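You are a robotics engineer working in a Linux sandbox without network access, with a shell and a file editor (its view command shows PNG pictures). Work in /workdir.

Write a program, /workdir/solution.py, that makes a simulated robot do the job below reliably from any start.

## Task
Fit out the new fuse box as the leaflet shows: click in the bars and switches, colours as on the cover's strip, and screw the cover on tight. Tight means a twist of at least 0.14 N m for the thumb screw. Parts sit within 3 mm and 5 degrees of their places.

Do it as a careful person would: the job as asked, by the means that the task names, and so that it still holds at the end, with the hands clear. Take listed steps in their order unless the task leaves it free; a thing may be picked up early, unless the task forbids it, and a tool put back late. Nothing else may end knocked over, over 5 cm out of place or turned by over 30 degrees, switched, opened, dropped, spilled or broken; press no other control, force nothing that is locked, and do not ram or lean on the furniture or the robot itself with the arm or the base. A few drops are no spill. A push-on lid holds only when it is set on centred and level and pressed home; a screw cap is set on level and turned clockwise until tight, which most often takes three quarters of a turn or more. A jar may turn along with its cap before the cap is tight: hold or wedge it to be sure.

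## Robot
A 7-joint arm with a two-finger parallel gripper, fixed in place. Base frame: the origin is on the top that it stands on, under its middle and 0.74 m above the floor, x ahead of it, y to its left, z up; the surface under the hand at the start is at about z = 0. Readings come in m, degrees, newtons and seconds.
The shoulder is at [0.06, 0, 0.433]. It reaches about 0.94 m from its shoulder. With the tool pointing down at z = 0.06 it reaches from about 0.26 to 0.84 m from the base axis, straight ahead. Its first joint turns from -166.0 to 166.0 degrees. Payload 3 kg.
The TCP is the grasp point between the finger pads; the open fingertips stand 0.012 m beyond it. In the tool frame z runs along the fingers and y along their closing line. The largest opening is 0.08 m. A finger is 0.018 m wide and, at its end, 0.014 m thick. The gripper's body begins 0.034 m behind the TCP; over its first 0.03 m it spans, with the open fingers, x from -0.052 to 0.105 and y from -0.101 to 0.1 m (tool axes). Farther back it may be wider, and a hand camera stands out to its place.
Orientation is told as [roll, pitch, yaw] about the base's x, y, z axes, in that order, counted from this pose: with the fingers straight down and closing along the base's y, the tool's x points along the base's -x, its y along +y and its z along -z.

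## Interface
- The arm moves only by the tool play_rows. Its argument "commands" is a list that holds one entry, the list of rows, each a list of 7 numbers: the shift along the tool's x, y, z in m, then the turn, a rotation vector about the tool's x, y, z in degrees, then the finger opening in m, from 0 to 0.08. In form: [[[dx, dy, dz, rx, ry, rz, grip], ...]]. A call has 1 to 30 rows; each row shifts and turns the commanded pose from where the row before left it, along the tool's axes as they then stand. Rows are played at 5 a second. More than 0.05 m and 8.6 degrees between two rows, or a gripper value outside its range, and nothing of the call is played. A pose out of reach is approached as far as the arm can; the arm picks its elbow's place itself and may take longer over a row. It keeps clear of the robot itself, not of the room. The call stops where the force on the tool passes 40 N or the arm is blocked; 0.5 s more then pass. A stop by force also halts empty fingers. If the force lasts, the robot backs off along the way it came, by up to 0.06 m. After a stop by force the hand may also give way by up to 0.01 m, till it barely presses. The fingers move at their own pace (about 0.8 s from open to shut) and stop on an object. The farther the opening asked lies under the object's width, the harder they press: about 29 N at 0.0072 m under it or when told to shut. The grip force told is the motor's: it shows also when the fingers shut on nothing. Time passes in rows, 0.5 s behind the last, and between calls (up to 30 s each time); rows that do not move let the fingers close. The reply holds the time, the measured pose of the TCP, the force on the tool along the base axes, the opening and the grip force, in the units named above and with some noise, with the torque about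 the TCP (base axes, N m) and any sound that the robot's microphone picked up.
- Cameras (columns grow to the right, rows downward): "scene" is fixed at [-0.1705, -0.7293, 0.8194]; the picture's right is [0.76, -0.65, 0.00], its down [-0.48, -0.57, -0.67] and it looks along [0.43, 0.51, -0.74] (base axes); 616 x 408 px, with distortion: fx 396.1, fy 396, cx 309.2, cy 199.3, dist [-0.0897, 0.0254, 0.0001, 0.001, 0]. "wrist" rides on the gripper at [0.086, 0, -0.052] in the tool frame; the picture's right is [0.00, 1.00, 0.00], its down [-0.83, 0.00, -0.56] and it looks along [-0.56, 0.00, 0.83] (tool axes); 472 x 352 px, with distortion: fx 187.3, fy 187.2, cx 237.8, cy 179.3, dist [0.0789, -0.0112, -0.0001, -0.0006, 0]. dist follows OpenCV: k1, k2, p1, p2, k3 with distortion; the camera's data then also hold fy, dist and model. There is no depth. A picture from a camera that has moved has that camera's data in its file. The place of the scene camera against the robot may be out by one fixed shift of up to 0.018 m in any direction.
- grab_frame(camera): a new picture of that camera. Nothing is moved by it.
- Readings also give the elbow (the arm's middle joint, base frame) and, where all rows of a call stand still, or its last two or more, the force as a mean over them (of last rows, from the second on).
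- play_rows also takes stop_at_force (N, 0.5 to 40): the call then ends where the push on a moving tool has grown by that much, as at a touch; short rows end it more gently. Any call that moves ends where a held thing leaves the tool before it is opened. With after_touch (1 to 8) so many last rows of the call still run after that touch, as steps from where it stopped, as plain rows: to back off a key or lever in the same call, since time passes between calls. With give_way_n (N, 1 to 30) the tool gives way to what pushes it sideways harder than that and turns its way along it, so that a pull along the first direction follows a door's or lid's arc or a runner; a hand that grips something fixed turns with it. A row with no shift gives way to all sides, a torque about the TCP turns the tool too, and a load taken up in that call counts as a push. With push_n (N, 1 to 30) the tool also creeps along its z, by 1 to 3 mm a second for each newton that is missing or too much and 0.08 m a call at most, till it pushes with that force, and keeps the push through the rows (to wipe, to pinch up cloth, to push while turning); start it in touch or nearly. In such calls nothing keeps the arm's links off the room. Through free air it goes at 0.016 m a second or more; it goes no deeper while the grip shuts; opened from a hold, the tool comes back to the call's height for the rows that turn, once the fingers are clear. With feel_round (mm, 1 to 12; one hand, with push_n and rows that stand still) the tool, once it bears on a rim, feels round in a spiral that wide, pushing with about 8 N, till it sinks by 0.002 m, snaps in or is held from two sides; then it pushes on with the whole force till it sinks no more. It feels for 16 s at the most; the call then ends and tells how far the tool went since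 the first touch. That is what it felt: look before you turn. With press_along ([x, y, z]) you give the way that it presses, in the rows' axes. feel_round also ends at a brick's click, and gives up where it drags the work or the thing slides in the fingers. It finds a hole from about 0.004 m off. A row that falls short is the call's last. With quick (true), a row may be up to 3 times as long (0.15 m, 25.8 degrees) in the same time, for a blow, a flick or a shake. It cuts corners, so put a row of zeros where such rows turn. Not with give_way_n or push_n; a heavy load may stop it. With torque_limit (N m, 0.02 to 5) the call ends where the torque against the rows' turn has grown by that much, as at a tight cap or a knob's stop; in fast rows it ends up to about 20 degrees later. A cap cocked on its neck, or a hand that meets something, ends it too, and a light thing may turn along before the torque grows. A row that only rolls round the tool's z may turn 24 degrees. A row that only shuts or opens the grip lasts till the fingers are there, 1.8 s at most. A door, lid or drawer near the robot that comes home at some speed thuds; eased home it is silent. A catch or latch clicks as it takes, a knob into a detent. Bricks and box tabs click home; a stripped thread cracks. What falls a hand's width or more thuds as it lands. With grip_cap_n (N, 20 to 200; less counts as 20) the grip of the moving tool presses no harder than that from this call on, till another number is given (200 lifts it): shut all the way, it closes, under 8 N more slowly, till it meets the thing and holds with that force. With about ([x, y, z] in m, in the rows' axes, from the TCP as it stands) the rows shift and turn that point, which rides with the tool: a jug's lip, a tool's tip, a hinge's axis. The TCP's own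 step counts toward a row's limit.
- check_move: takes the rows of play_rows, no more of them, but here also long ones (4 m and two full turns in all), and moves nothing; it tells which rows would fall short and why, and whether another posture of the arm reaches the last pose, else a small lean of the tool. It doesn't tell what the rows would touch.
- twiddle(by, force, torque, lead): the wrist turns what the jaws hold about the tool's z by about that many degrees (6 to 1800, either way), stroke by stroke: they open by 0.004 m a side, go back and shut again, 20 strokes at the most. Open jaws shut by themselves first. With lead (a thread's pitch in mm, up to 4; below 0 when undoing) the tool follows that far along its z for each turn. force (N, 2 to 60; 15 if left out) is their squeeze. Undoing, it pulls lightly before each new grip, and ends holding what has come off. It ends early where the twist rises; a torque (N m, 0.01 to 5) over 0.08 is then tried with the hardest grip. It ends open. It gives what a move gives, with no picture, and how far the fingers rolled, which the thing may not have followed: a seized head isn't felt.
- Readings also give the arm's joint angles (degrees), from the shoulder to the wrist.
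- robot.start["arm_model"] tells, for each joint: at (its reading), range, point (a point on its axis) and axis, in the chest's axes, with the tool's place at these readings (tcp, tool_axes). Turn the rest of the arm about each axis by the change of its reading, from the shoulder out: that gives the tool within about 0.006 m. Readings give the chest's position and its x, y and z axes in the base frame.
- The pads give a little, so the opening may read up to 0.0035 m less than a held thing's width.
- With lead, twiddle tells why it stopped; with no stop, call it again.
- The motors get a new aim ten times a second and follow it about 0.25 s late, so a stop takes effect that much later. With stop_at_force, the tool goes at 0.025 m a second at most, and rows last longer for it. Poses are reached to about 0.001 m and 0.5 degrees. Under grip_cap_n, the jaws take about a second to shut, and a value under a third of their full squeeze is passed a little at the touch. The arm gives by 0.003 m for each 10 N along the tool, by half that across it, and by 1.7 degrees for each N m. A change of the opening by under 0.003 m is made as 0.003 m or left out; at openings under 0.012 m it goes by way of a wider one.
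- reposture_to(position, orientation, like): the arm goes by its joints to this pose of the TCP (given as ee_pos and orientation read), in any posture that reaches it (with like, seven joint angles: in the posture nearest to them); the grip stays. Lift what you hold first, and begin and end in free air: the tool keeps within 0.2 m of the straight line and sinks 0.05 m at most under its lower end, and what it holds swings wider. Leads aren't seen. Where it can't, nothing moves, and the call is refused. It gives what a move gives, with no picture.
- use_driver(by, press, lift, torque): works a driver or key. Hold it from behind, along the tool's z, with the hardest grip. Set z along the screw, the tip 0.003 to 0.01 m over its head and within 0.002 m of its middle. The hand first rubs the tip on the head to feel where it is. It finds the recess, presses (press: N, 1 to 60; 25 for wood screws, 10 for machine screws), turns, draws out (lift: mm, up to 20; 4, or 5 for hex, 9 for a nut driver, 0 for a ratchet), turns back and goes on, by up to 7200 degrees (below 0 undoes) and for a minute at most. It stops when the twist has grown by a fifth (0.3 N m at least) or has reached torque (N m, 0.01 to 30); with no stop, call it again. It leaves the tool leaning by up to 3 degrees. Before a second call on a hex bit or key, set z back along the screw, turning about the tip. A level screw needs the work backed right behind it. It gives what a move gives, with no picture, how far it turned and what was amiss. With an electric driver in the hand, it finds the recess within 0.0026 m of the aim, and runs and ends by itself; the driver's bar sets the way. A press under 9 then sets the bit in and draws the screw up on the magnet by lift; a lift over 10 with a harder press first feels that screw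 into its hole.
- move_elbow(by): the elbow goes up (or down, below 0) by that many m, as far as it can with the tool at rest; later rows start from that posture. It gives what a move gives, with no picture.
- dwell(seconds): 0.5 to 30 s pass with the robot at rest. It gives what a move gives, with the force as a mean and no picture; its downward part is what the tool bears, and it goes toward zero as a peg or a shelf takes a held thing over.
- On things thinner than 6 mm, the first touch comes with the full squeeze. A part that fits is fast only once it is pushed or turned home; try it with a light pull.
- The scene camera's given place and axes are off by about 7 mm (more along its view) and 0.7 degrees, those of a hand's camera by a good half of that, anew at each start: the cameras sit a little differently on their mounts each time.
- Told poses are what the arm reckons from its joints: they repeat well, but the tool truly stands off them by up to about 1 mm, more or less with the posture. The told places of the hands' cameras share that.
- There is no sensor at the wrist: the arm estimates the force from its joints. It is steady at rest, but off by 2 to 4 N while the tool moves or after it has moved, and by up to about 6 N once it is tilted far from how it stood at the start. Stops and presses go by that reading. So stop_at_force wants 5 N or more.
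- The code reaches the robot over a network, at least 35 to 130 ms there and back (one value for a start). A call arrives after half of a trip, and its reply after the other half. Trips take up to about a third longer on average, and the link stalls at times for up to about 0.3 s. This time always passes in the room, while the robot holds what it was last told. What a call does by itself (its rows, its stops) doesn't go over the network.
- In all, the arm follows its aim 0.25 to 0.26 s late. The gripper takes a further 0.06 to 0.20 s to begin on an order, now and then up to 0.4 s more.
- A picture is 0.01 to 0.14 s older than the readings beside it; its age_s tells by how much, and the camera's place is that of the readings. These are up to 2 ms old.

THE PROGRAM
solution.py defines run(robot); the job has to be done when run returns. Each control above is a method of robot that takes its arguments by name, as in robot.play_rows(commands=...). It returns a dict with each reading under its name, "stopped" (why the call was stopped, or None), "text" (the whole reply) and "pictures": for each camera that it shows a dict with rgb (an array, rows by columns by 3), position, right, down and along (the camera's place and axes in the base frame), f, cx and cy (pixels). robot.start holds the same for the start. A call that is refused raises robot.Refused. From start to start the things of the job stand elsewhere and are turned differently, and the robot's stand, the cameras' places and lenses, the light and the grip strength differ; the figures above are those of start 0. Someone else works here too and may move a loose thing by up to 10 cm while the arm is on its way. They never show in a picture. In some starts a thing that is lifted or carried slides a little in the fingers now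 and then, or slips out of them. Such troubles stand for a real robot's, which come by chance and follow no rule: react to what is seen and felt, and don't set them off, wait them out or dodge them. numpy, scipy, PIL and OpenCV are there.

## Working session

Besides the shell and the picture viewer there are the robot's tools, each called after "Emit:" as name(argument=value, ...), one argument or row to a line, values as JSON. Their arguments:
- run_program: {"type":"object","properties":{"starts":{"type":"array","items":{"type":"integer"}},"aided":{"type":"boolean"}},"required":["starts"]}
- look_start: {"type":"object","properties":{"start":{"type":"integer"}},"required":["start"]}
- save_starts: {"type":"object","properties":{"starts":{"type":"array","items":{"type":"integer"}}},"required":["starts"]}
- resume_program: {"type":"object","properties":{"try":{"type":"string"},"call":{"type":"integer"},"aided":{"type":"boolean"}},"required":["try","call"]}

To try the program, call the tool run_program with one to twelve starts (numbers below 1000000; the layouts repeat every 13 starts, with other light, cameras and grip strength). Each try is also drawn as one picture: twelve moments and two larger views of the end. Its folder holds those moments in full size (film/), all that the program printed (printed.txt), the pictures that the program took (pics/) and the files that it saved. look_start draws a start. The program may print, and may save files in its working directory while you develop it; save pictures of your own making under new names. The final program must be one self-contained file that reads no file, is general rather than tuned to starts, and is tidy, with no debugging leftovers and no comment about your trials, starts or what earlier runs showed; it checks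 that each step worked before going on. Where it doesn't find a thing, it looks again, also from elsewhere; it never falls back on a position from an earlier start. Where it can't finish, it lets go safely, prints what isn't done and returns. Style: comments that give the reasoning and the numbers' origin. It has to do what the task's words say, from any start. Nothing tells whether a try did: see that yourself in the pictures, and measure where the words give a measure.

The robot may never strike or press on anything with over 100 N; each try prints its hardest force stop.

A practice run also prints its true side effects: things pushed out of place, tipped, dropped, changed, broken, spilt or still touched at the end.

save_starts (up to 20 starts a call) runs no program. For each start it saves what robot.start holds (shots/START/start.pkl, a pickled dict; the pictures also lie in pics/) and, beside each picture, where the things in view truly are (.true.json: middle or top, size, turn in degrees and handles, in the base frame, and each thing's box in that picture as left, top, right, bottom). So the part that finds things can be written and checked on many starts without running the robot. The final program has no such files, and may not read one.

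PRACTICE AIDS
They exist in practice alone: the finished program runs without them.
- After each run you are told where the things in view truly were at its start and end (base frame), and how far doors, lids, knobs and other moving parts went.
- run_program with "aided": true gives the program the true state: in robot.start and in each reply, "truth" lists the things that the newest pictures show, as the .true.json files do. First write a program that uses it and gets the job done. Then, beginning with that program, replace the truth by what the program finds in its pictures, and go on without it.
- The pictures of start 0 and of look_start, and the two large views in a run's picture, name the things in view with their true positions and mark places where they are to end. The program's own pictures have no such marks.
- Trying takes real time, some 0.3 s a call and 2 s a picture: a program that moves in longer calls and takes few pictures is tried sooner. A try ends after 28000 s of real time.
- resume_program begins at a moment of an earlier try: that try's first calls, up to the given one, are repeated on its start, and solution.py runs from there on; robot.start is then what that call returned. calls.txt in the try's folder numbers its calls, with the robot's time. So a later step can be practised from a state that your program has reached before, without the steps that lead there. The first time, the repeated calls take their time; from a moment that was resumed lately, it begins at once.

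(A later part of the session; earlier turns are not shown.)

Emit:
run_program(
  starts=[50,51,52,53,54,55,56,57,58,59,60,61],
)

```text
start 50: the program ran to its end; ended at 1469 s after 763 calls; force stops 0; side effects: none; picture: runs/031_start50/film.png
truly, at the start (base frame, m): back box middle [0.338, 0.251, 0.038], turned 5.0 degrees; front cover middle [-0.02, 0.281, 0.025], turned -8.0 degrees; busbar middle [0.356, 0.42, 0.012], turned -7.0 degrees; earth bar middle [0.151, 0.447, 0.015], turned -17.0 degrees; neutral bar middle [0.053, 0.475, 0.015], turned -1.0 degrees; mains isolator middle [0.589, 0.138, 0.035], turned -16.0 degrees; trip unit middle [0.597, 0.274, 0.035], turned 12.0 degrees; black circuit breaker middle [0.648, 0.443, 0.035], turned 18.0 degrees; blue circuit breaker middle [0.66, 0.151, 0.035], turned -3.0 degrees; blue circuit breaker middle [0.838, 0.336, 0.035], turned 14.0 degrees; black circuit breaker middle [0.745, 0.183, 0.035], turned -15.0 degrees; yellow circuit breaker middle [0.668, 0.316, 0.035], turned -7.0 degrees; blue circuit breaker middle [0.793, 0.33, 0.035], turned 0.0 degrees; orange circuit breaker middle [0.723, 0.444, 0.035], turned -25.0 degrees; green circuit breaker middle [0.699, 0.209, 0.035], turned 0.0 degrees; thumb screw middle [0.535, 0.451, 0.023], turned 1.0 degrees
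truly, at the end (base frame, m): back box middle [0.338, 0.251, 0.038], turned 5.0 degrees; front cover middle [0.338, 0.251, 0.071], turned 5.0 degrees; mains isolator middle [0.428, 0.259, 0.066], turned 5.0 degrees; trip unit middle [0.393, 0.256, 0.066], turned 5.0 degrees; black circuit breaker middle [0.365, 0.253, 0.066], turned 6.0 degrees; blue circuit breaker middle [0.347, 0.252, 0.066], turned 6.0 degrees; blue circuit breaker middle [0.276, 0.245, 0.066], turned 6.0 degrees; black circuit breaker middle [0.311, 0.248, 0.066], turned 6.0 degrees; yellow circuit breaker middle [0.293, 0.247, 0.066], turned 6.0 degrees; blue circuit breaker middle [0.329, 0.25, 0.066], turned 6.0 degrees; orange circuit breaker middle [0.257, 0.243, 0.066], turned 6.0 degrees; green circuit breaker middle [0.239, 0.242, 0.066], turned 5.0 degrees; thumb screw middle [0.205, 0.238, 0.08], turned 41.0 degrees; thumb screw middle [0.47, 0.263, 0.08], turned -44.0 degrees; screw rack middle [0.56, 0.451, 0.011], turned 1.0 degrees; leaflet middle [0.352, 0.624, 0.133], turned -5.0 degrees

start 51: the program ran to its end; ended at 1230 s after 536 calls; force stops 4, the hardest at 46 N; side effects: none; picture: runs/031_start51/film.png
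truly, at the start (base frame, m): back box middle [0.345, 0.247, 0.038], turned 4.0 degrees; front cover middle [-0.03, 0.273, 0.025], turned -6.0 degrees; busbar middle [0.336, 0.425, 0.012], turned -15.0 degrees; earth bar middle [0.199, 0.415, 0.015], turned 19.0 degrees; neutral bar middle [0.033, 0.426, 0.015], turned 10.0 degrees; mains isolator middle [0.589, 0.214, 0.035], turned -16.0 degrees; trip unit middle [0.587, 0.318, 0.035], turned -10.0 degrees; black circuit breaker middle [0.684, 0.34, 0.035], turned 1.0 degrees; blue circuit breaker middle [0.59, 0.086, 0.035], turned -18.0 degrees; blue circuit breaker middle [0.819, 0.39, 0.035], turned -19.0 degrees; black circuit breaker middle [0.69, 0.109, 0.035], turned 7.0 degrees; yellow circuit breaker middle [0.645, 0.339, 0.035], turned -3.0 degrees; blue circuit breaker middle [0.797, 0.195, 0.035], turned 31.0 degrees; orange circuit breaker middle [0.724, 0.318, 0.035], turned -8.0 degrees; green circuit breaker middle [0.704, 0.219, 0.035], turned -13.0 degrees; thumb screw middle [0.481, 0.437, 0.023], turned -23.0 degrees
truly, at the end (base frame, m): back box middle [0.344, 0.247, 0.038], turned 4.0 degrees; front cover middle [-0.158, 0.285, 0.025], turned -5.0 degrees; busbar middle [0.328, 0.212, 0.03], turned 4.0 degrees; mains isolator middle [0.434, 0.256, 0.068], turned 3.0 degrees; trip unit middle [0.399, 0.251, 0.066], turned 4.0 degrees; black circuit breaker middle [0.317, 0.245, 0.066], turned 4.0 degrees; blue circuit breaker middle [0.353, 0.248, 0.066], turned 4.0 degrees; blue circuit breaker middle [0.281, 0.243, 0.066], turned 4.0 degrees; black circuit breaker middle [0.371, 0.249, 0.066], turned 4.0 degrees; yellow circuit breaker middle [0.299, 0.244, 0.066], turned 3.0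 degrees; blue circuit breaker middle [0.335, 0.246, 0.066], turned 4.0 degrees; orange circuit breaker middle [0.263, 0.242, 0.066], turned 4.0 degrees; green circuit breaker middle [0.245, 0.241, 0.066], turned 4.0 degrees; thumb screw middle [0.481, 0.437, 0.023], turned -23.0 degrees; thumb screw middle [0.527, 0.417, 0.023], turned -23.0 degrees
Not done: the cover and all after it, because there is no room to move the cover.

start 52: the program ran to its end; ended at 1774 s after 838 calls; force stops 4, the hardest at 46 N; side effects: none; picture: runs/031_start52/film.png
truly, at the start (base frame, m): back box middle [0.283, -0.075, 0.038], turned -92.0 degrees; front cover middle [0.204, 0.331, 0.025], turned -80.0 degrees; busbar middle [0.417, -0.097, 0.012], turned -86.0 degrees; earth bar middle [0.465, 0.087, 0.015], turned -67.0 degrees; neutral bar middle [0.354, 0.273, 0.015], turned -72.0 degrees; mains isolator middle [0.219, -0.296, 0.035], turned -86.0 degrees; trip unit middle [0.358, -0.303, 0.035], turned -90.0 degrees; black circuit breaker middle [0.359, -0.4, 0.035], turned -85.0 degrees; blue circuit breaker middle [0.103, -0.344, 0.035], turned -75.0 degrees; blue circuit breaker middle [0.289, -0.533, 0.035], turned -78.0 degrees; black circuit breaker middle [0.193, -0.444, 0.035], turned -85.0 degrees; yellow circuit breaker middle [0.355, -0.353, 0.035], turned -79.0 degrees; blue circuit breaker middle [0.168, -0.534, 0.035], turned -107.0 degrees; orange circuit breaker middle [0.438, -0.461, 0.035], turned -108.0 degrees; green circuit breaker middle [0.148, -0.394, 0.035], turned -93.0 degrees; thumb screw middle [0.442, -0.237, 0.023], turned -85.0 degrees
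truly, at the end (base frame, m): back box middle [0.37, 0.117, 0.038], turned -92.0 degrees; front cover middle [0.371, 0.118, 0.071], turned -92.0 degrees; mains isolator middle [0.368, 0.027, 0.066], turned -92.0 degrees; trip unit middle [0.369, 0.063, 0.066], turned -92.0 degrees; black circuit breaker middle [0.37, 0.09, 0.066], turned -92.0 degrees; blue circuit breaker middle [0.37, 0.108, 0.066], turned -91.0 degrees; blue circuit breaker middle [0.371, 0.126, 0.066], turned -91.0 degrees; black circuit breaker middle [0.371, 0.144, 0.066], turned -92.0 degrees; yellow circuit breaker middle [0.372, 0.162, 0.066], turned -92.0 degrees; blue circuit breaker middle [0.372, 0.18, 0.066], turned -92.0 degrees; orange circuit breaker middle [0.373, 0.198, 0.066], turned -92.0 degrees; green circuit breaker middle [0.373, 0.216, 0.066], turned -92.0 degrees; thumb screw middle [0.374, 0.25, 0.08], turned 74.0 degrees; thumb screw middle [0.367, -0.016, 0.08], turned 67.0 degrees; leaflet middle [0.608, -0.103, 0.133], turned -89.0 degrees; screw rack middle [0.444, -0.262, 0.011], turned -85.0 degrees

start 53: the program ran to its end; ended at 1595 s after 795 calls; force stops 2, the hardest at 40 N; side effects: none; picture: runs/031_start53/film.png
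truly, at the start (base frame, m): back box middle [0.232, -0.077, 0.038], turned -91.0 degrees; front cover middle [0.18, 0.33, 0.025], turned -69.0 degrees; busbar middle [0.404, -0.108, 0.012], turned -86.0 degrees; earth bar middle [0.369, 0.19, 0.015], turned -126.0 degrees; neutral bar middle [0.375, 0.279, 0.015], turned -116.0 degrees; mains isolator middle [0.157, -0.307, 0.035], turned -89.0 degrees; trip unit middle [0.309, -0.297, 0.035], turned -102.0 degrees; black circuit breaker middle [0.441, -0.38, 0.035], turned -83.0 degrees; blue circuit breaker middle [0.207, -0.362, 0.035], turned -91.0 degrees; blue circuit breaker middle [0.388, -0.507, 0.035], turned -69.0 degrees; black circuit breaker middle [0.172, -0.446, 0.035], turned -82.0 degrees; yellow circuit breaker middle [0.331, -0.375, 0.035], turned -91.0 degrees; blue circuit breaker middle [0.222, -0.53, 0.035], turned -66.0 degrees; orange circuit breaker middle [0.293, -0.447, 0.035], turned -98.0 degrees; green circuit breaker middle [0.168, -0.4, 0.035], turned -85.0 degrees; thumb screw middle [0.457, -0.184, 0.023], turned -75.0 degrees
truly, at the end (base frame, m): back box middle [0.349, 0.14, 0.038], turned -91.0 degrees; front cover middle [0.35, 0.141, 0.071], turned -91.0 degrees; mains isolator middle [0.348, 0.05, 0.066], turned -91.0 degrees; trip unit middle [0.348, 0.087, 0.066], turned -92.0 degrees; black circuit breaker middle [0.349, 0.113, 0.066], turned -92.0 degrees; blue circuit breaker middle [0.349, 0.131, 0.066], turned -91.0 degrees; blue circuit breaker middle [0.351, 0.203, 0.066], turned -91.0 degrees; black circuit breaker middle [0.35, 0.167, 0.066], turned -91.0 degrees; yellow circuit breaker middle [0.35, 0.185, 0.066], turned -91.0 degrees; blue circuit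 breaker middle [0.35, 0.149, 0.066], turned -91.0 degrees; orange circuit breaker middle [0.351, 0.221, 0.066], turned -91.0 degrees; green circuit breaker middle [0.351, 0.239, 0.066], turned -91.0 degrees; thumb screw middle [0.352, 0.273, 0.08], turned -90.0 degrees; thumb screw middle [0.347, 0.007, 0.08], turned 87.0 degrees; leaflet middle [0.627, -0.053, 0.133], turned -87.0 degrees

start 54: the program ran to its end; ended at 2153 s after 991 calls; force stops 3, the hardest at 40 N; side effects: none; picture: runs/031_start54/film.png
truly, at the start (base frame, m): back box middle [0.536, 0.214, 0.038], turned -140.0 degrees; front cover middle [0.738, 0.525, 0.025], turned -114.0 degrees; busbar middle [0.663, 0.105, 0.012], turned -111.0 degrees; earth bar middle [0.776, 0.225, 0.015], turned -130.0 degrees; neutral bar middle [0.868, 0.227, 0.015], turned -134.0 degrees; mains isolator middle [0.362, 0.077, 0.035], turned -137.0 degrees; trip unit middle [0.435, -0.002, 0.035], turned -123.0 degrees; black circuit breaker middle [0.537, -0.122, 0.035], turned -162.0 degrees; blue circuit breaker middle [0.238, 0.093, 0.035], turned -118.0 degrees; blue circuit breaker middle [0.374, -0.249, 0.035], turned -110.0 degrees; black circuit breaker middle [0.277, -0.049, 0.035], turned -132.0 degrees; yellow circuit breaker middle [0.39, -0.099, 0.035], turned -144.0 degrees; blue circuit breaker middle [0.222, -0.124, 0.035], turned -105.0 degrees; orange circuit breaker middle [0.335, -0.135, 0.035], turned -139.0 degrees; green circuit breaker middle [0.323, -0.007, 0.035], turned -122.0 degrees; thumb screw middle [0.625, -0.032, 0.023], turned -140.0 degrees
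truly, at the end (base frame, m): back box middle [0.537, 0.209, 0.038], turned -140.0 degrees; front cover middle [0.738, 0.525, 0.025], turned -114.0 degrees; busbar middle [0.424, 0.292, 0.012], turned -140.0 degrees; earth bar middle [0.621, 0.202, 0.033], turned -140.0 degrees; neutral bar middle [0.53, 0.124, 0.033], turned -139.0 degrees; trip unit middle [0.435, -0.002, 0.035], turned -123.0 degrees; black circuit breaker middle [0.537, -0.122, 0.035], turned -162.0 degrees; blue circuit breaker middle [0.238, 0.093, 0.035], turned -118.0 degrees; blue circuit breaker middle [0.374, -0.249, 0.035], turned -110.0 degrees; yellow circuit breaker middle [0.39, -0.099, 0.035], turned -144.0 degrees; green circuit breaker middle [0.323, -0.007, 0.035], turned -122.0 degrees; thumb screw middle [0.625, -0.032, 0.023], turned -140.0 degrees; thumb screw middle [0.587, -0.064, 0.023], turned -140.0 degrees; screw rack middle [0.606, -0.048, 0.011], turned -140.0 degrees
Not done: the busbar and all after it, because the busbar does not click in.

start 55: the program ran to its end; ended at 1766 s after 857 calls; force stops 1, the hardest at 40 N; side effects: none; picture: runs/031_start55/film.png
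truly, at the start (base frame, m): back box middle [0.253, -0.144, 0.038], turned -86.0 degrees; front cover middle [0.236, 0.234, 0.025], turned -75.0 degrees; busbar middle [0.427, -0.162, 0.012], turned -106.0 degrees; earth bar middle [0.421, -0.012, 0.015], turned -118.0 degrees; neutral bar middle [0.499, 0.062, 0.015], turned -108.0 degrees; mains isolator middle [0.172, -0.387, 0.035], turned -96.0 degrees; trip unit middle [0.284, -0.395, 0.035], turned -110.0 degrees; black circuit breaker middle [0.373, -0.502, 0.035], turned -83.0 degrees; blue circuit breaker middle [0.16, -0.452, 0.035], turned -72.0 degrees; blue circuit breaker middle [0.443, -0.604, 0.035], turned -51.0 degrees; black circuit breaker middle [0.179, -0.536, 0.035], turned -96.0 degrees; yellow circuit breaker middle [0.387, -0.445, 0.035], turned -107.0 degrees; blue circuit breaker middle [0.079, -0.578, 0.035], turned -96.0 degrees; orange circuit breaker middle [0.291, -0.594, 0.035], turned -102.0 degrees; green circuit breaker middle [0.21, -0.497, 0.035], turned -90.0 degrees; thumb screw middle [0.45, -0.295, 0.023], turned -57.0 degrees
truly, at the end (base frame, m): back box middle [0.394, 0.064, 0.038], turned -86.0 degrees; front cover middle [0.395, 0.063, 0.071], turned -86.0 degrees; mains isolator middle [0.401, -0.026, 0.066], turned -86.0 degrees; trip unit middle [0.398, 0.01, 0.066], turned -86.0 degrees; black circuit breaker middle [0.396, 0.037, 0.066], turned -86.0 degrees; blue circuit breaker middle [0.395, 0.055, 0.066], turned -86.0 degrees; blue circuit breaker middle [0.394, 0.073, 0.066], turned -86.0 degrees; black circuit breaker middle [0.392, 0.091, 0.066], turned -85.0 degrees; yellow circuit breaker middle [0.391, 0.109, 0.066], turned -86.0 degrees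; blue circuit breaker middle [0.39, 0.127, 0.066], turned -86.0 degrees; orange circuit breaker middle [0.388, 0.145, 0.066], turned -86.0 degrees; green circuit breaker middle [0.387, 0.163, 0.066], turned -86.0 degrees; thumb screw middle [0.404, -0.069, 0.08], turned 165.0 degrees; screw rack middle [0.424, -0.257, 0.011], turned -51.0 degrees; leaflet middle [0.64, -0.061, 0.133], turned -101.0 degrees

start 56: the program ran to its end; ended at 1446 s after 697 calls; force stops 2, the hardest at 46 N; side effects: none; picture: runs/031_start56/film.png
truly, at the start (base frame, m): back box middle [0.267, -0.059, 0.038], turned -99.0 degrees; front cover middle [0.198, 0.318, 0.025], turned -72.0 degrees; busbar middle [0.438, 0.006, 0.012], turned -90.0 degrees; earth bar middle [0.487, 0.1, 0.015], turned -93.0 degrees; neutral bar middle [0.403, 0.257, 0.015], turned -105.0 degrees; mains isolator middle [0.211, -0.293, 0.035], turned -93.0 degrees; trip unit middle [0.34, -0.296, 0.035], turned -93.0 degrees; black circuit breaker middle [0.312, -0.403, 0.035], turned -85.0 degrees; blue circuit breaker middle [0.128, -0.351, 0.035], turned -85.0 degrees; blue circuit breaker middle [0.451, -0.485, 0.035], turned -111.0 degrees; black circuit breaker middle [0.316, -0.489, 0.035], turned -78.0 degrees; yellow circuit breaker middle [0.359, -0.352, 0.035], turned -80.0 degrees; blue circuit breaker middle [0.122, -0.503, 0.035], turned -73.0 degrees; orange circuit breaker middle [0.416, -0.43, 0.035], turned -90.0 degrees; green circuit breaker middle [0.137, -0.41, 0.035], turned -119.0 degrees; thumb screw middle [0.477, -0.153, 0.023], turned -95.0 degrees
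truly, at the end (base frame, m): back box middle [0.368, 0.093, 0.038], turned -98.0 degrees; front cover middle [0.368, 0.094, 0.071], turned -98.0 degrees; mains isolator middle [0.355, 0.004, 0.066], turned -98.0 degrees; trip unit middle [0.36, 0.039, 0.066], turned -98.0 degrees; black circuit breaker middle [0.364, 0.066, 0.066], turned -98.0 degrees; blue circuit breaker middle [0.367, 0.084, 0.066], turned -98.0 degrees; blue circuit breaker middle [0.369, 0.102, 0.066], turned -98.0 degrees; black circuit breaker middle [0.372, 0.12, 0.066], turned -99.0 degrees; yellow circuit breaker middle [0.375, 0.138, 0.066], turned -98.0 degrees; blue circuit breaker middle [0.377, 0.156, 0.066], turned -99.0 degrees; orange circuit breaker middle [0.38, 0.173, 0.066], turned -98.0 degrees; green circuit breaker middle [0.383, 0.191, 0.066], turned -98.0 degrees; thumb screw middle [0.387, 0.225, 0.08], turned 38.0 degrees; thumb screw middle [0.349, -0.038, 0.08], turned 55.0 degrees; screw rack middle [0.474, -0.178, 0.011], turned -95.0 degrees; leaflet middle [0.63, -0.06, 0.133], turned -89.0 degrees

start 57: the program ran to its end; ended at 2453 s after 1346 calls; force stops 8, the hardest at 52 N; side effects: none; picture: runs/031_start57/film.png
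truly, at the start (base frame, m): back box middle [0.258, -0.158, 0.038], turned -103.0 degrees; front cover middle [0.242, 0.252, 0.025], turned -108.0 degrees; busbar middle [0.431, -0.155, 0.012], turned -84.0 degrees; earth bar middle [0.433, 0.02, 0.015], turned -59.0 degrees; neutral bar middle [0.479, 0.135, 0.015], turned -119.0 degrees; mains isolator middle [0.149, -0.389, 0.035], turned -108.0 degrees; trip unit middle [0.253, -0.392, 0.035], turned -90.0 degrees; black circuit breaker middle [0.399, -0.491, 0.035], turned -87.0 degrees; blue circuit breaker middle [0.222, -0.455, 0.035], turned -93.0 degrees; blue circuit breaker middle [0.422, -0.602, 0.035], turned -120.0 degrees; black circuit breaker middle [0.112, -0.501, 0.035], turned -122.0 degrees; yellow circuit breaker middle [0.408, -0.445, 0.035], turned -101.0 degrees; blue circuit breaker middle [0.236, -0.622, 0.035], turned -105.0 degrees; orange circuit breaker middle [0.31, -0.532, 0.035], turned -86.0 degrees; green circuit breaker middle [0.21, -0.508, 0.035], turned -91.0 degrees; thumb screw middle [0.433, -0.275, 0.023], turned -90.0 degrees
truly, at the end (base frame, m): back box middle [0.251, -0.317, 0.038], turned -98.0 degrees; front cover middle [0.242, 0.252, 0.025], turned -108.0 degrees; busbar middle [0.22, -0.295, 0.03], turned -98.0 degrees; earth bar middle [0.319, -0.266, 0.033], turned -97.0 degrees; neutral bar middle [0.303, -0.385, 0.033], turned -98.0 degrees; mains isolator middle [0.239, -0.407, 0.066], turned -98.0 degrees; trip unit middle [0.244, -0.372, 0.066], turned -98.0 degrees; black circuit breaker middle [0.372, -0.37, 0.035], turned -8.0 degrees; blue circuit breaker middle [0.269, -0.555, 0.033], turned -128.0 degrees; blue circuit breaker middle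 [0.25, -0.327, 0.066], turned -97.0 degrees; black circuit breaker middle [0.248, -0.344, 0.066], turned -97.0 degrees; yellow circuit breaker middle [0.408, -0.445, 0.035], turned -101.0 degrees; blue circuit breaker middle [0.236, -0.622, 0.035], turned -105.0 degrees; orange circuit breaker middle [0.314, -0.528, 0.035], turned -96.0 degrees; green circuit breaker middle [0.21, -0.508, 0.035], turned -90.0 degrees; thumb screw middle [0.433, -0.275, 0.023], turned -90.0 degrees
Not done: the blue switch and all after it, because the blue switch does not click in.

start 58: the program ran to its end; ended at 1533 s after 734 calls; force stops 0; side effects: none; picture: runs/031_start58/film.png
truly, at the start (base frame, m): back box middle [0.288, -0.172, 0.038], turned -92.0 degrees; front cover middle [0.22, 0.188, 0.025], turned -83.0 degrees; busbar middle [0.425, -0.134, 0.012], turned -84.0 degrees; earth bar middle [0.378, 0.095, 0.015], turned -90.0 degrees; neutral bar middle [0.426, 0.095, 0.015], turned -98.0 degrees; mains isolator middle [0.084, -0.285, 0.035], turned -57.0 degrees; trip unit middle [0.346, -0.393, 0.035], turned -91.0 degrees; black circuit breaker middle [0.343, -0.492, 0.035], turned -79.0 degrees; blue circuit breaker middle [0.09, -0.379, 0.035], turned -84.0 degrees; blue circuit breaker middle [0.416, -0.588, 0.035], turned -105.0 degrees; black circuit breaker middle [0.104, -0.445, 0.035], turned -113.0 degrees; yellow circuit breaker middle [0.244, -0.419, 0.035], turned -81.0 degrees; blue circuit breaker middle [0.266, -0.642, 0.035], turned -114.0 degrees; orange circuit breaker middle [0.461, -0.435, 0.035], turned -73.0 degrees; green circuit breaker middle [0.121, -0.521, 0.035], turned -122.0 degrees; thumb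 screw middle [0.45, -0.287, 0.023], turned -97.0 degrees
truly, at the end (base frame, m): back box middle [0.285, -0.311, 0.038], turned -92.0 degrees; front cover middle [0.286, -0.312, 0.071], turned -92.0 degrees; mains isolator middle [0.282, -0.402, 0.066], turned -92.0 degrees; trip unit middle [0.283, -0.366, 0.066], turned -92.0 degrees; black circuit breaker middle [0.286, -0.285, 0.066], turned -92.0 degrees; blue circuit breaker middle [0.285, -0.321, 0.066], turned -92.0 degrees; blue circuit breaker middle [0.286, -0.303, 0.066], turned -92.0 degrees; black circuit breaker middle [0.284, -0.339, 0.066], turned -92.0 degrees; yellow circuit breaker middle [0.287, -0.267, 0.066], turned -92.0 degrees; blue circuit breaker middle [0.288, -0.249, 0.066], turned -92.0 degrees; orange circuit breaker middle [0.289, -0.231, 0.066], turned -92.0 degrees; green circuit breaker middle [0.289, -0.213, 0.066], turned -92.0 degrees; thumb screw middle [0.28, -0.444, 0.08], turned -169.0 degrees; thumb screw middle [0.291, -0.178, 0.08], turned -151.0 degrees; screw rack middle [0.447, -0.312, 0.011], turned -97.0 degrees

start 59: the program ran to its end; ended at 1486 s after 685 calls; force stops 1, the hardest at 40 N; side effects: none; picture: runs/031_start59/film.png
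truly, at the start (base frame, m): back box middle [0.248, -0.047, 0.038], turned -80.0 degrees; front cover middle [0.188, 0.345, 0.025], turned -76.0 degrees; busbar middle [0.456, -0.023, 0.012], turned -90.0 degrees; earth bar middle [0.352, 0.208, 0.015], turned -56.0 degrees; neutral bar middle [0.452, 0.174, 0.015], turned -95.0 degrees; mains isolator middle [0.23, -0.301, 0.035], turned -93.0 degrees; trip unit middle [0.342, -0.277, 0.035], turned -77.0 degrees; black circuit breaker middle [0.316, -0.392, 0.035], turned -83.0 degrees; blue circuit breaker middle [0.128, -0.258, 0.035], turned -91.0 degrees; blue circuit breaker middle [0.368, -0.528, 0.035], turned -111.0 degrees; black circuit breaker middle [0.187, -0.445, 0.035], turned -76.0 degrees; yellow circuit breaker middle [0.429, -0.366, 0.035], turned -76.0 degrees; blue circuit breaker middle [0.159, -0.52, 0.035], turned -115.0 degrees; orange circuit breaker middle [0.307, -0.45, 0.035], turned -100.0 degrees; green circuit breaker middle [0.103, -0.324, 0.035], turned -114.0 degrees; thumb screw middle [0.439, -0.228, 0.023], turned -97.0 degrees
truly, at the end (base frame, m): back box middle [0.331, 0.18, 0.038], turned -80.0 degrees; front cover middle [0.332, 0.181, 0.071], turned -80.0 degrees; mains isolator middle [0.346, 0.091, 0.066], turned -80.0 degrees; trip unit middle [0.34, 0.127, 0.066], turned -81.0 degrees; black circuit breaker middle [0.336, 0.154, 0.066], turned -81.0 degrees; blue circuit breaker middle [0.333, 0.171, 0.066], turned -80.0 degrees; blue circuit breaker middle [0.33, 0.189, 0.066], turned -80.0 degrees; black circuit breaker middle [0.327, 0.207, 0.066], turned -81.0 degrees; yellow circuit breaker middle [0.324, 0.225, 0.066], turned -80.0 degrees; blue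 circuit breaker middle [0.321, 0.242, 0.066], turned -80.0 degrees; orange circuit breaker middle [0.318, 0.26, 0.066], turned -80.0 degrees; green circuit breaker middle [0.315, 0.278, 0.066], turned -80.0 degrees; thumb screw middle [0.309, 0.311, 0.08], turned -65.0 degrees; thumb screw middle [0.353, 0.049, 0.08], turned -76.0 degrees; leaflet middle [0.613, -0.016, 0.133], turned -80.0 degrees; screw rack middle [0.435, -0.253, 0.011], turned -98.0 degrees

start 60: the program ran to its end; ended at 1481 s after 735 calls; force stops 1, the hardest at 40 N; side effects: none; picture: runs/031_start60/film.png
truly, at the start (base frame, m): back box middle [0.251, -0.047, 0.038], turned -84.0 degrees; front cover middle [0.206, 0.328, 0.025], turned -72.0 degrees; busbar middle [0.42, -0.011, 0.012], turned -94.0 degrees; earth bar middle [0.412, 0.14, 0.015], turned -121.0 degrees; neutral bar middle [0.376, 0.24, 0.015], turned -91.0 degrees; mains isolator middle [0.156, -0.259, 0.035], turned -87.0 degrees; trip unit middle [0.304, -0.267, 0.035], turned -103.0 degrees; black circuit breaker middle [0.334, -0.4, 0.035], turned -95.0 degrees; blue circuit breaker middle [0.209, -0.328, 0.035], turned -97.0 degrees; blue circuit breaker middle [0.435, -0.444, 0.035], turned -76.0 degrees; yellow circuit breaker middle [0.309, -0.352, 0.035], turned -87.0 degrees; blue circuit breaker middle [0.217, -0.508, 0.035], turned -57.0 degrees; orange circuit breaker middle [0.232, -0.445, 0.035], turned -91.0 degrees; green circuit breaker middle [0.21, -0.405, 0.035], turned -96.0 degrees; thumb screw middle [0.441, -0.179, 0.023], turned -66.0 degrees; thumb screw middle [0.461, -0.224, 0.023], turned -66.0 degrees
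truly, at the end (base frame, m): back box middle [0.346, 0.161, 0.038], turned -84.0 degrees; front cover middle [0.347, 0.161, 0.071], turned -84.0 degrees; mains isolator middle [0.355, 0.071, 0.066], turned -84.0 degrees; trip unit middle [0.352, 0.107, 0.066], turned -84.0 degrees; black circuit breaker middle [0.343, 0.188, 0.066], turned -84.0 degrees; blue circuit breaker middle [0.347, 0.152, 0.066], turned -84.0 degrees; blue circuit breaker middle [0.345, 0.17, 0.066], turned -84.0 degrees; black circuit breaker middle [0.349, 0.134, 0.066], turned -84.0 degrees; yellow circuit breaker middle [0.341, 0.205, 0.066], turned -84.0 degrees; blue circuit breaker middle [0.34, 0.223, 0.066], turned -83.0 degrees; orange circuit breaker middle [0.338, 0.241, 0.066], turned -84.0 degrees; green circuit breaker middle [0.336, 0.259, 0.066], turned -84.0 degrees; thumb screw middle [0.332, 0.293, 0.08], turned -74.0 degrees; thumb screw middle [0.36, 0.028, 0.08], turned 68.0 degrees; leaflet middle [0.61, -0.001, 0.133], turned -89.0 degrees; screw rack middle [0.451, -0.202, 0.011], turned -66.0 degrees

start 61: the program ran to its end; ended at 1561 s after 721 calls; force stops 1, the hardest at 40 N; side effects: none; picture: runs/031_start61/film.png
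truly, at the start (base frame, m): back box middle [0.26, -0.056, 0.038], turned -85.0 degrees; front cover middle [0.184, 0.343, 0.025], turned -100.0 degrees; busbar middle [0.426, -0.039, 0.012], turned -89.0 degrees; earth bar middle [0.44, 0.101, 0.015], turned -81.0 degrees; neutral bar middle [0.446, 0.262, 0.015], turned -67.0 degrees; mains isolator middle [0.156, -0.285, 0.035], turned -115.0 degrees; trip unit middle [0.35, -0.281, 0.035], turned -104.0 degrees; black circuit breaker middle [0.386, -0.398, 0.035], turned -108.0 degrees; blue circuit breaker middle [0.179, -0.359, 0.035], turned -96.0 degrees; blue circuit breaker middle [0.32, -0.516, 0.035], turned -77.0 degrees; black circuit breaker middle [0.126, -0.432, 0.035], turned -89.0 degrees; yellow circuit breaker middle [0.296, -0.346, 0.035], turned -90.0 degrees; blue circuit breaker middle [0.194, -0.534, 0.035], turned -128.0 degrees; orange circuit breaker middle [0.29, -0.45, 0.035], turned -92.0 degrees; green circuit breaker middle [0.21, -0.397, 0.035], turned -90.0 degrees; thumb screw middle [0.44, -0.183, 0.023], turned -95.0 degrees
truly, at the end (base frame, m): back box middle [0.34, 0.172, 0.038], turned -85.0 degrees; front cover middle [0.341, 0.173, 0.071], turned -85.0 degrees; mains isolator middle [0.349, 0.082, 0.066], turned -85.0 degrees; trip unit middle [0.345, 0.118, 0.066], turned -85.0 degrees; black circuit breaker middle [0.343, 0.145, 0.066], turned -85.0 degrees; blue circuit breaker middle [0.341, 0.163, 0.066], turned -85.0 degrees; blue circuit breaker middle [0.334, 0.235, 0.066], turned -85.0 degrees; black circuit breaker middle [0.337, 0.199, 0.066], turned -85.0 degrees; yellow circuit breaker middle [0.336, 0.217, 0.066], turned -85.0 degrees; blue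 circuit breaker middle [0.339, 0.181, 0.066], turned -84.0 degrees; orange circuit breaker middle [0.332, 0.252, 0.066], turned -84.0 degrees; green circuit breaker middle [0.331, 0.27, 0.066], turned -85.0 degrees; thumb screw middle [0.353, 0.039, 0.08], turned -72.0 degrees; leaflet middle [0.6, -0.077, 0.133], turned -85.0 degrees; screw rack middle [0.438, -0.208, 0.011], turned -95.0 degrees
```

```bash
cd /workdir; cat dev/lg dev/lh; for s in 50 51 52 53 54 55 56 57 58 59 60 61; do echo "== $s: $(grep -c TROUBLE runs/031_start$s/log.txt) troubles, pop $(grep -c "pop" runs/031_start$s/log.txt), noclick $(grep -c "NO CLICK" runs/031_start$s/log.txt)"; grep TROUBLE runs/031_start$s/log.txt | sed 's/^ *[0-9]* *//' | sort | uniq -c | head -8; done
```

```text
#!/bin/bash
# lg RUN [width] : compact log
f=$(ls -d /workdir/runs/$1*/ | head -1)log.txt
grep -v ' photo$\|complete \[[a-z ]*\]$' $f | sed -E 's/ +/ /g; s/\[ /[/g; s/-0\. /0 /g; s/\. / /g; s/stopped in row [0-9]+: //; s/; the commanded pose is now.* (HEARD|orient)/ \1/; s/play_ro //; s/stop_at_force/saf/; s/the force on the tool changed by as much as was asked.*/touch/' | cut -c1-${2:-170}
#!/bin/bash
# lh RUN from to [width]: compact slice
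/workdir/dev/lg $1 400 | awk -v a=$2 -v b=$3 '$1>=a && $1<=b' | grep -v "refresh box [TN].*moved \[-\?0[ .][-0-9. ]*\]\|> {'push_n'.*w [0-9.]* $\|push_home\|^ *[0-9]* [a-z ]*@\|refresh .* True.*moved \[-\?[012][ .]" | sed -E 's/hold (True|False) \[([0-9.]+),[^]]*\]/hold \1 \2/; s/orientation.*torque: \[[^]]*\]//; s/\(([0-9.]+), [0-9]+\)/\1/g; s/\[(fingers|box)@.*//; s/([0-9])\.[0-9]([], ])/\1\2/g' | uniq -f1 | cut -c1-${4:-170}
== 50: 0 troubles, pop 0, noclick 0
== 51: 14 troubles, pop 0, noclick 1
      2 TROUBLE no grip on the cover is within reach
      1 TROUBLE the arm was stopped on its way
     11 TROUBLE there is no room to move the cover
== 52: 2 troubles, pop 0, noclick 0
      1 TROUBLE the breaker is not as it seemed
      1 TROUBLE the fingers do not get round the breaker
== 53: 1 troubles, pop 0, noclick 0
      1 TROUBLE the breaker has slipped
== 54: 14 troubles, pop 0, noclick 42
     14 TROUBLE the busbar does not click in
== 55: 2 troubles, pop 0, noclick 0
      1 TROUBLE the busbar has slipped
      1 TROUBLE the fingers do not get round the busbar
== 56: 1 troubles, pop 0, noclick 0
      1 TROUBLE the wide switch is not as it seemed
== 57: 14 troubles, pop 0, noclick 39
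     13 TROUBLE the blue switch does not click in
      1 TROUBLE the breaker has slipped
== 58: 1 troubles, pop 0, noclick 0
      1 TROUBLE the wide switch is not as it seemed
== 59: 0 troubles, pop 0, noclick 0
== 60: 1 troubles, pop 0, noclick 0
      1 TROUBLE the fingers do not get round the cover
== 61: 2 troubles, pop 0, noclick 0
      1 TROUBLE the fingers do not get round the cover
      1 TROUBLE the wide switch has slipped
```

```bash
cd /workdir; grep -n "fit_switch\|fit_cover\|pop\|NO CLICK" runs/031_start51/log.txt | cut -c1-150 | head -40
```

```text
144: 184    NO CLICK [-17.8 -32.8  20.5  -0.   -0.    0.3]
158: 200  fit_switch [red,2,90.00]
182: 226  fit_switch [purple,2,54.00]
206: 252  fit_switch [black,1,27.00]
228: 277  fit_switch [blue,1,9.00]
251: 302  fit_switch [blue,1,-9.00]
273: 327  fit_switch [black,1,-27.00]
295: 352  fit_switch [yellow,1,-45.00]
318: 377  fit_switch [blue,1,-63.00]
343: 414  fit_switch [blue,1,-63.00]
368: 442  fit_switch [orange,1,-81.00]
390: 467  fit_switch [green,1,-99.00]
412: 492  fit_cover
441: 521  fit_cover
451: 522  fit_cover
461: 523  fit_cover
469: 524  fit_cover
477: 525  fit_cover
485: 526  fit_cover
493: 527  fit_cover
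501: 528  fit_cover
509: 529  fit_cover
517: 530  fit_cover
525: 531  fit_cover
533: 532  fit_cover
541: 533  fit_cover
```

```bash
cd /workdir; dev/lh 031_start51 170 228 200; echo ......; dev/lh 031_start51 490 540 200 | head -60
```

```text
 171 hold True 0.91 [0 0 29 -0 0 0]
 173 > {'saf': 9} [328 212 54] F [0, 0, 0] w 0 
 174 hold True 0.77 [0 0 29 -0 0 0]
 180 > {'push_n': 8, 'feel_round': 2} [330 214 50] F [-1, 1, 0] w 0 STOP the force on the tool passed its limit at 40 N (the readings are from after the stop); the c  | the tool went since the first t
 184 NO CLICK [-17 -32 20 0 0 0]
 184 bring [-18 -34 17 0 0 0 ] 0 8
 187 hold True 0.83 [1 0 27 -0 3 0]
 189 > {'saf': 9} [330 213 52] F [0, 2, 0] w 0 
 190 hold True 0 [0 0 27 -0 3 0]
 196 > {'push_n': 8, 'feel_round': 2} [329 212 47] F [-0, 0, 0] w 0 STOP it sank and bears again, or is held from two sides  | the tool went since the first touch: [-0.0004, -0.0004, -0.0028]
 197 clicked [-19 -34 20 0 0 -0]
 199 === step 6 clock 354 cpu 130
 200 fit_switch [red,2,90.00]
 207 > {'saf': 9} [587 215 59] F [-1, 1, 1] w 60 
 208 shut 44.9
 208 grip [-2 -0 59 0 0 -0] w 44 q [24, 44, -1, 116, 3, 19, 35]
 208 bring [90 0 30 0 0 0 ] -2 23
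 213 hold True 0.95 [-2 0 59 0 0 -0]
 215 > {'saf': 9} [429 253 112] F [0, 0, -2] w 44 
 216 hold True 0.96 [-2 0 58 0 0 -0]
 217 > {'saf': 9} [429 253 99 ] F [0, 1, -0] w 44 
 219 > {'saf': 9} [430 253 96] F [-0, 1, -0] w 44 
 222 > {'push_n': 26} [432 253 89] F [-0, 2, -2] w 44 STOP the force on the tool passed its limit at 46 N (the readings are from after the stop); the c HEARD snap 
 223 clicked [91 -0 30 -0 -0 0]
 225 === step 7 clock 391 cpu 132
 226 fit_switch [purple,2,54.00]
......
 491 === step 16 clock 828 cpu 196
 492 fit_cover
 492 NO REACH
 492 make_way cover@[-30 272 0 0 0 -5] [344 247 45 0 0 3]
 492 shift_cover cover@[-30 272 0 0 0 -5] [344 247 45 0 0 3] [] [stand@[0 0 0 0 0 0.],wall@[220 498 0 0 0 -1],box@[344 248 0 0 0 3]] []
 496 untwist [50, 50, 63, 137, -48, 49, -110] -> [75, 27, 43, 140, -13, 36, -135]
 497 untwist [75, 27, 43, 140, -13, 36, -135] -> [105, 20, 16, 140, 11, 36, -152]
 498 untwist [105, 20, 16, 140, 11, 36, -152] -> [111, 19, 11, 140, 14, 37, -154]
 503 > {'saf': 9} [-158 296 31] F [-0, 0, 0] w 54 
 504 shut 41.0
 504 grip [-129 10 30 -16 -15 -89 ] w 41 q [109, 37, 12, 142, 15, 17, -159]
 506 > {'saf': 30} [-287 307 30] F [0, 0, 0] w 41 STOP the force on the tool passed its limit at 40 N (the readings are from after the stop); the 
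 509 find_again cover@[-159 285 -1 0 0 -5]
 510 REFUSED reposture_to it found no way there; nothing moved
 512 untwist [28, 50, 97, 146, -60, 62, 42] -> [31, 66, 97, 145, -70, 75, 47]
 515 untwist [27, 66, 99, 148, -69, 74, 48] -> [28, 67, 99, 148, -70, 75, 48]
 518 untwist [31, 66, 97, 145, -70, 75, 47] -> [30, 63, 97, 145, -68, 72, 47]
 519 SHORT [-287 308 290 121 -133 0 ] [-249 320 290 -139 113 -0] [45, 91, 99, 139, -83, 97, 83] clock: 882 ee_pos: [-0.2499, 0.3209, 0.2907]  width: 0.0552 grasp_force: 0 joint angles: [45, 91, 99.7
 520 REFUSED reposture_to it found no way there; nothing moved
 520 TROUBLE the arm was stopped on its way
 521 fit_cover
 521 NO REACH
 521 make_way cover@[-159 285 0 0 0 -5] [344 247 45 0 0 3]
 521 shift_cover cover@[-159 285 0 0 0 -5] [344 247 45 0 0 3] [] [stand@[0 0 0 0 0 0.],wall@[220 498 0 0 0 -1],box@[344 248 0 0 0 3]] []
 521 NO REACH
 521 TROUBLE no grip on the cover is within reach
 522 fit_cover
 522 NO REACH
 522 make_way cover@[-159 285 0 0 0 -5] [344 247 45 0 0 3]
 522 shift_cover cover@[-159 285 0 0 0 -5] [344 247 45 0 0 3] [] [stand@[0 0 0 0 0 0.],wall@[220 498 0 0 0 -1],box@[344 248 0 0 0 3]] []
 522 NO REACH
 522 TROUBLE no grip on the cover is within reach
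 523 fit_cover
 523 NO REACH
 523 make_way cover@[-159 285 0 0 0 -5] [344 247 45 0 0 3]
 523 shift_cover cover@[-159 285 0 0 0 -5] [344 247 45 0 0 3] [] [stand@[0 0 0 0 0 0.],wall@[220 498 0 0 0 -1],box@[344 248 0 0 0 3]] []
 523 set_aside cover@[-159 285 0 0 0 -5] [344 247 45 0 0 3] []
 523 TROUBLE there is no room to move the cover
 524 fit_cover
 524 NO REACH
 524 make_way cover@[-159 285 0 0 0 -5] [344 247 45 0 0 3]
 524 shift_cover cover@[-159 285 0 0 0 -5] [344 247 45 0 0 3] [] [stand@[0 0 0 0 0 0.],wall@[220 498 0 0 0 -1],box@[344 248 0 0 0 3]] []
 524 set_aside cover@[-159 285 0 0 0 -5] [344 247 45 0 0 3] []
 524 TROUBLE there is no room to move the cover
 525 fit_cover
 525 NO REACH
 525 make_way cover@[-159 285 0 0 0 -5] [344 247 45 0 0 3]
 525 shift_cover cover@[-159 285 0 0 0 -5] [344 247 45 0 0 3] [] [stand@[0 0 0 0 0 0.],wall@[220 498 0 0 0 -1],box@[344 248 0 0 0 3]] []
 525 set_aside cover@[-159 285 0 0 0 -5] [344 247 45 0 0 3] []
 525 TROUBLE there is no room to move the cover
 526 fit_cover
 526 NO REACH
 526 make_way cover@[-159 285 0 0 0 -5] [344 247 45 0 0 3]
 526 shift_cover cover@[-159 285 0 0 0 -5] [344 247 45 0 0 3] [] [stand@[0 0 0 0 0 0.],wall@[220 498 0 0 0 -1],box@[344 248 0 0 0 3]] []
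 526 set_aside cover@[-159 285 0 0 0 -5] [344 247 45 0 0 3] []
 526 TROUBLE there is no room to move the cover
 527 fit_cover
 527 NO REACH
 527 make_way cover@[-159 285 0 0 0 -5] [344 247 45 0 0 3]
 527 shift_cover cover@[-159 285 0 0 0 -5] [344 247 45 0 0 3] [] [stand@[0 0 0 0 0 0.],wall@[220 498 0 0 0 -1],box@[344 248 0 0 0 3]] []
```

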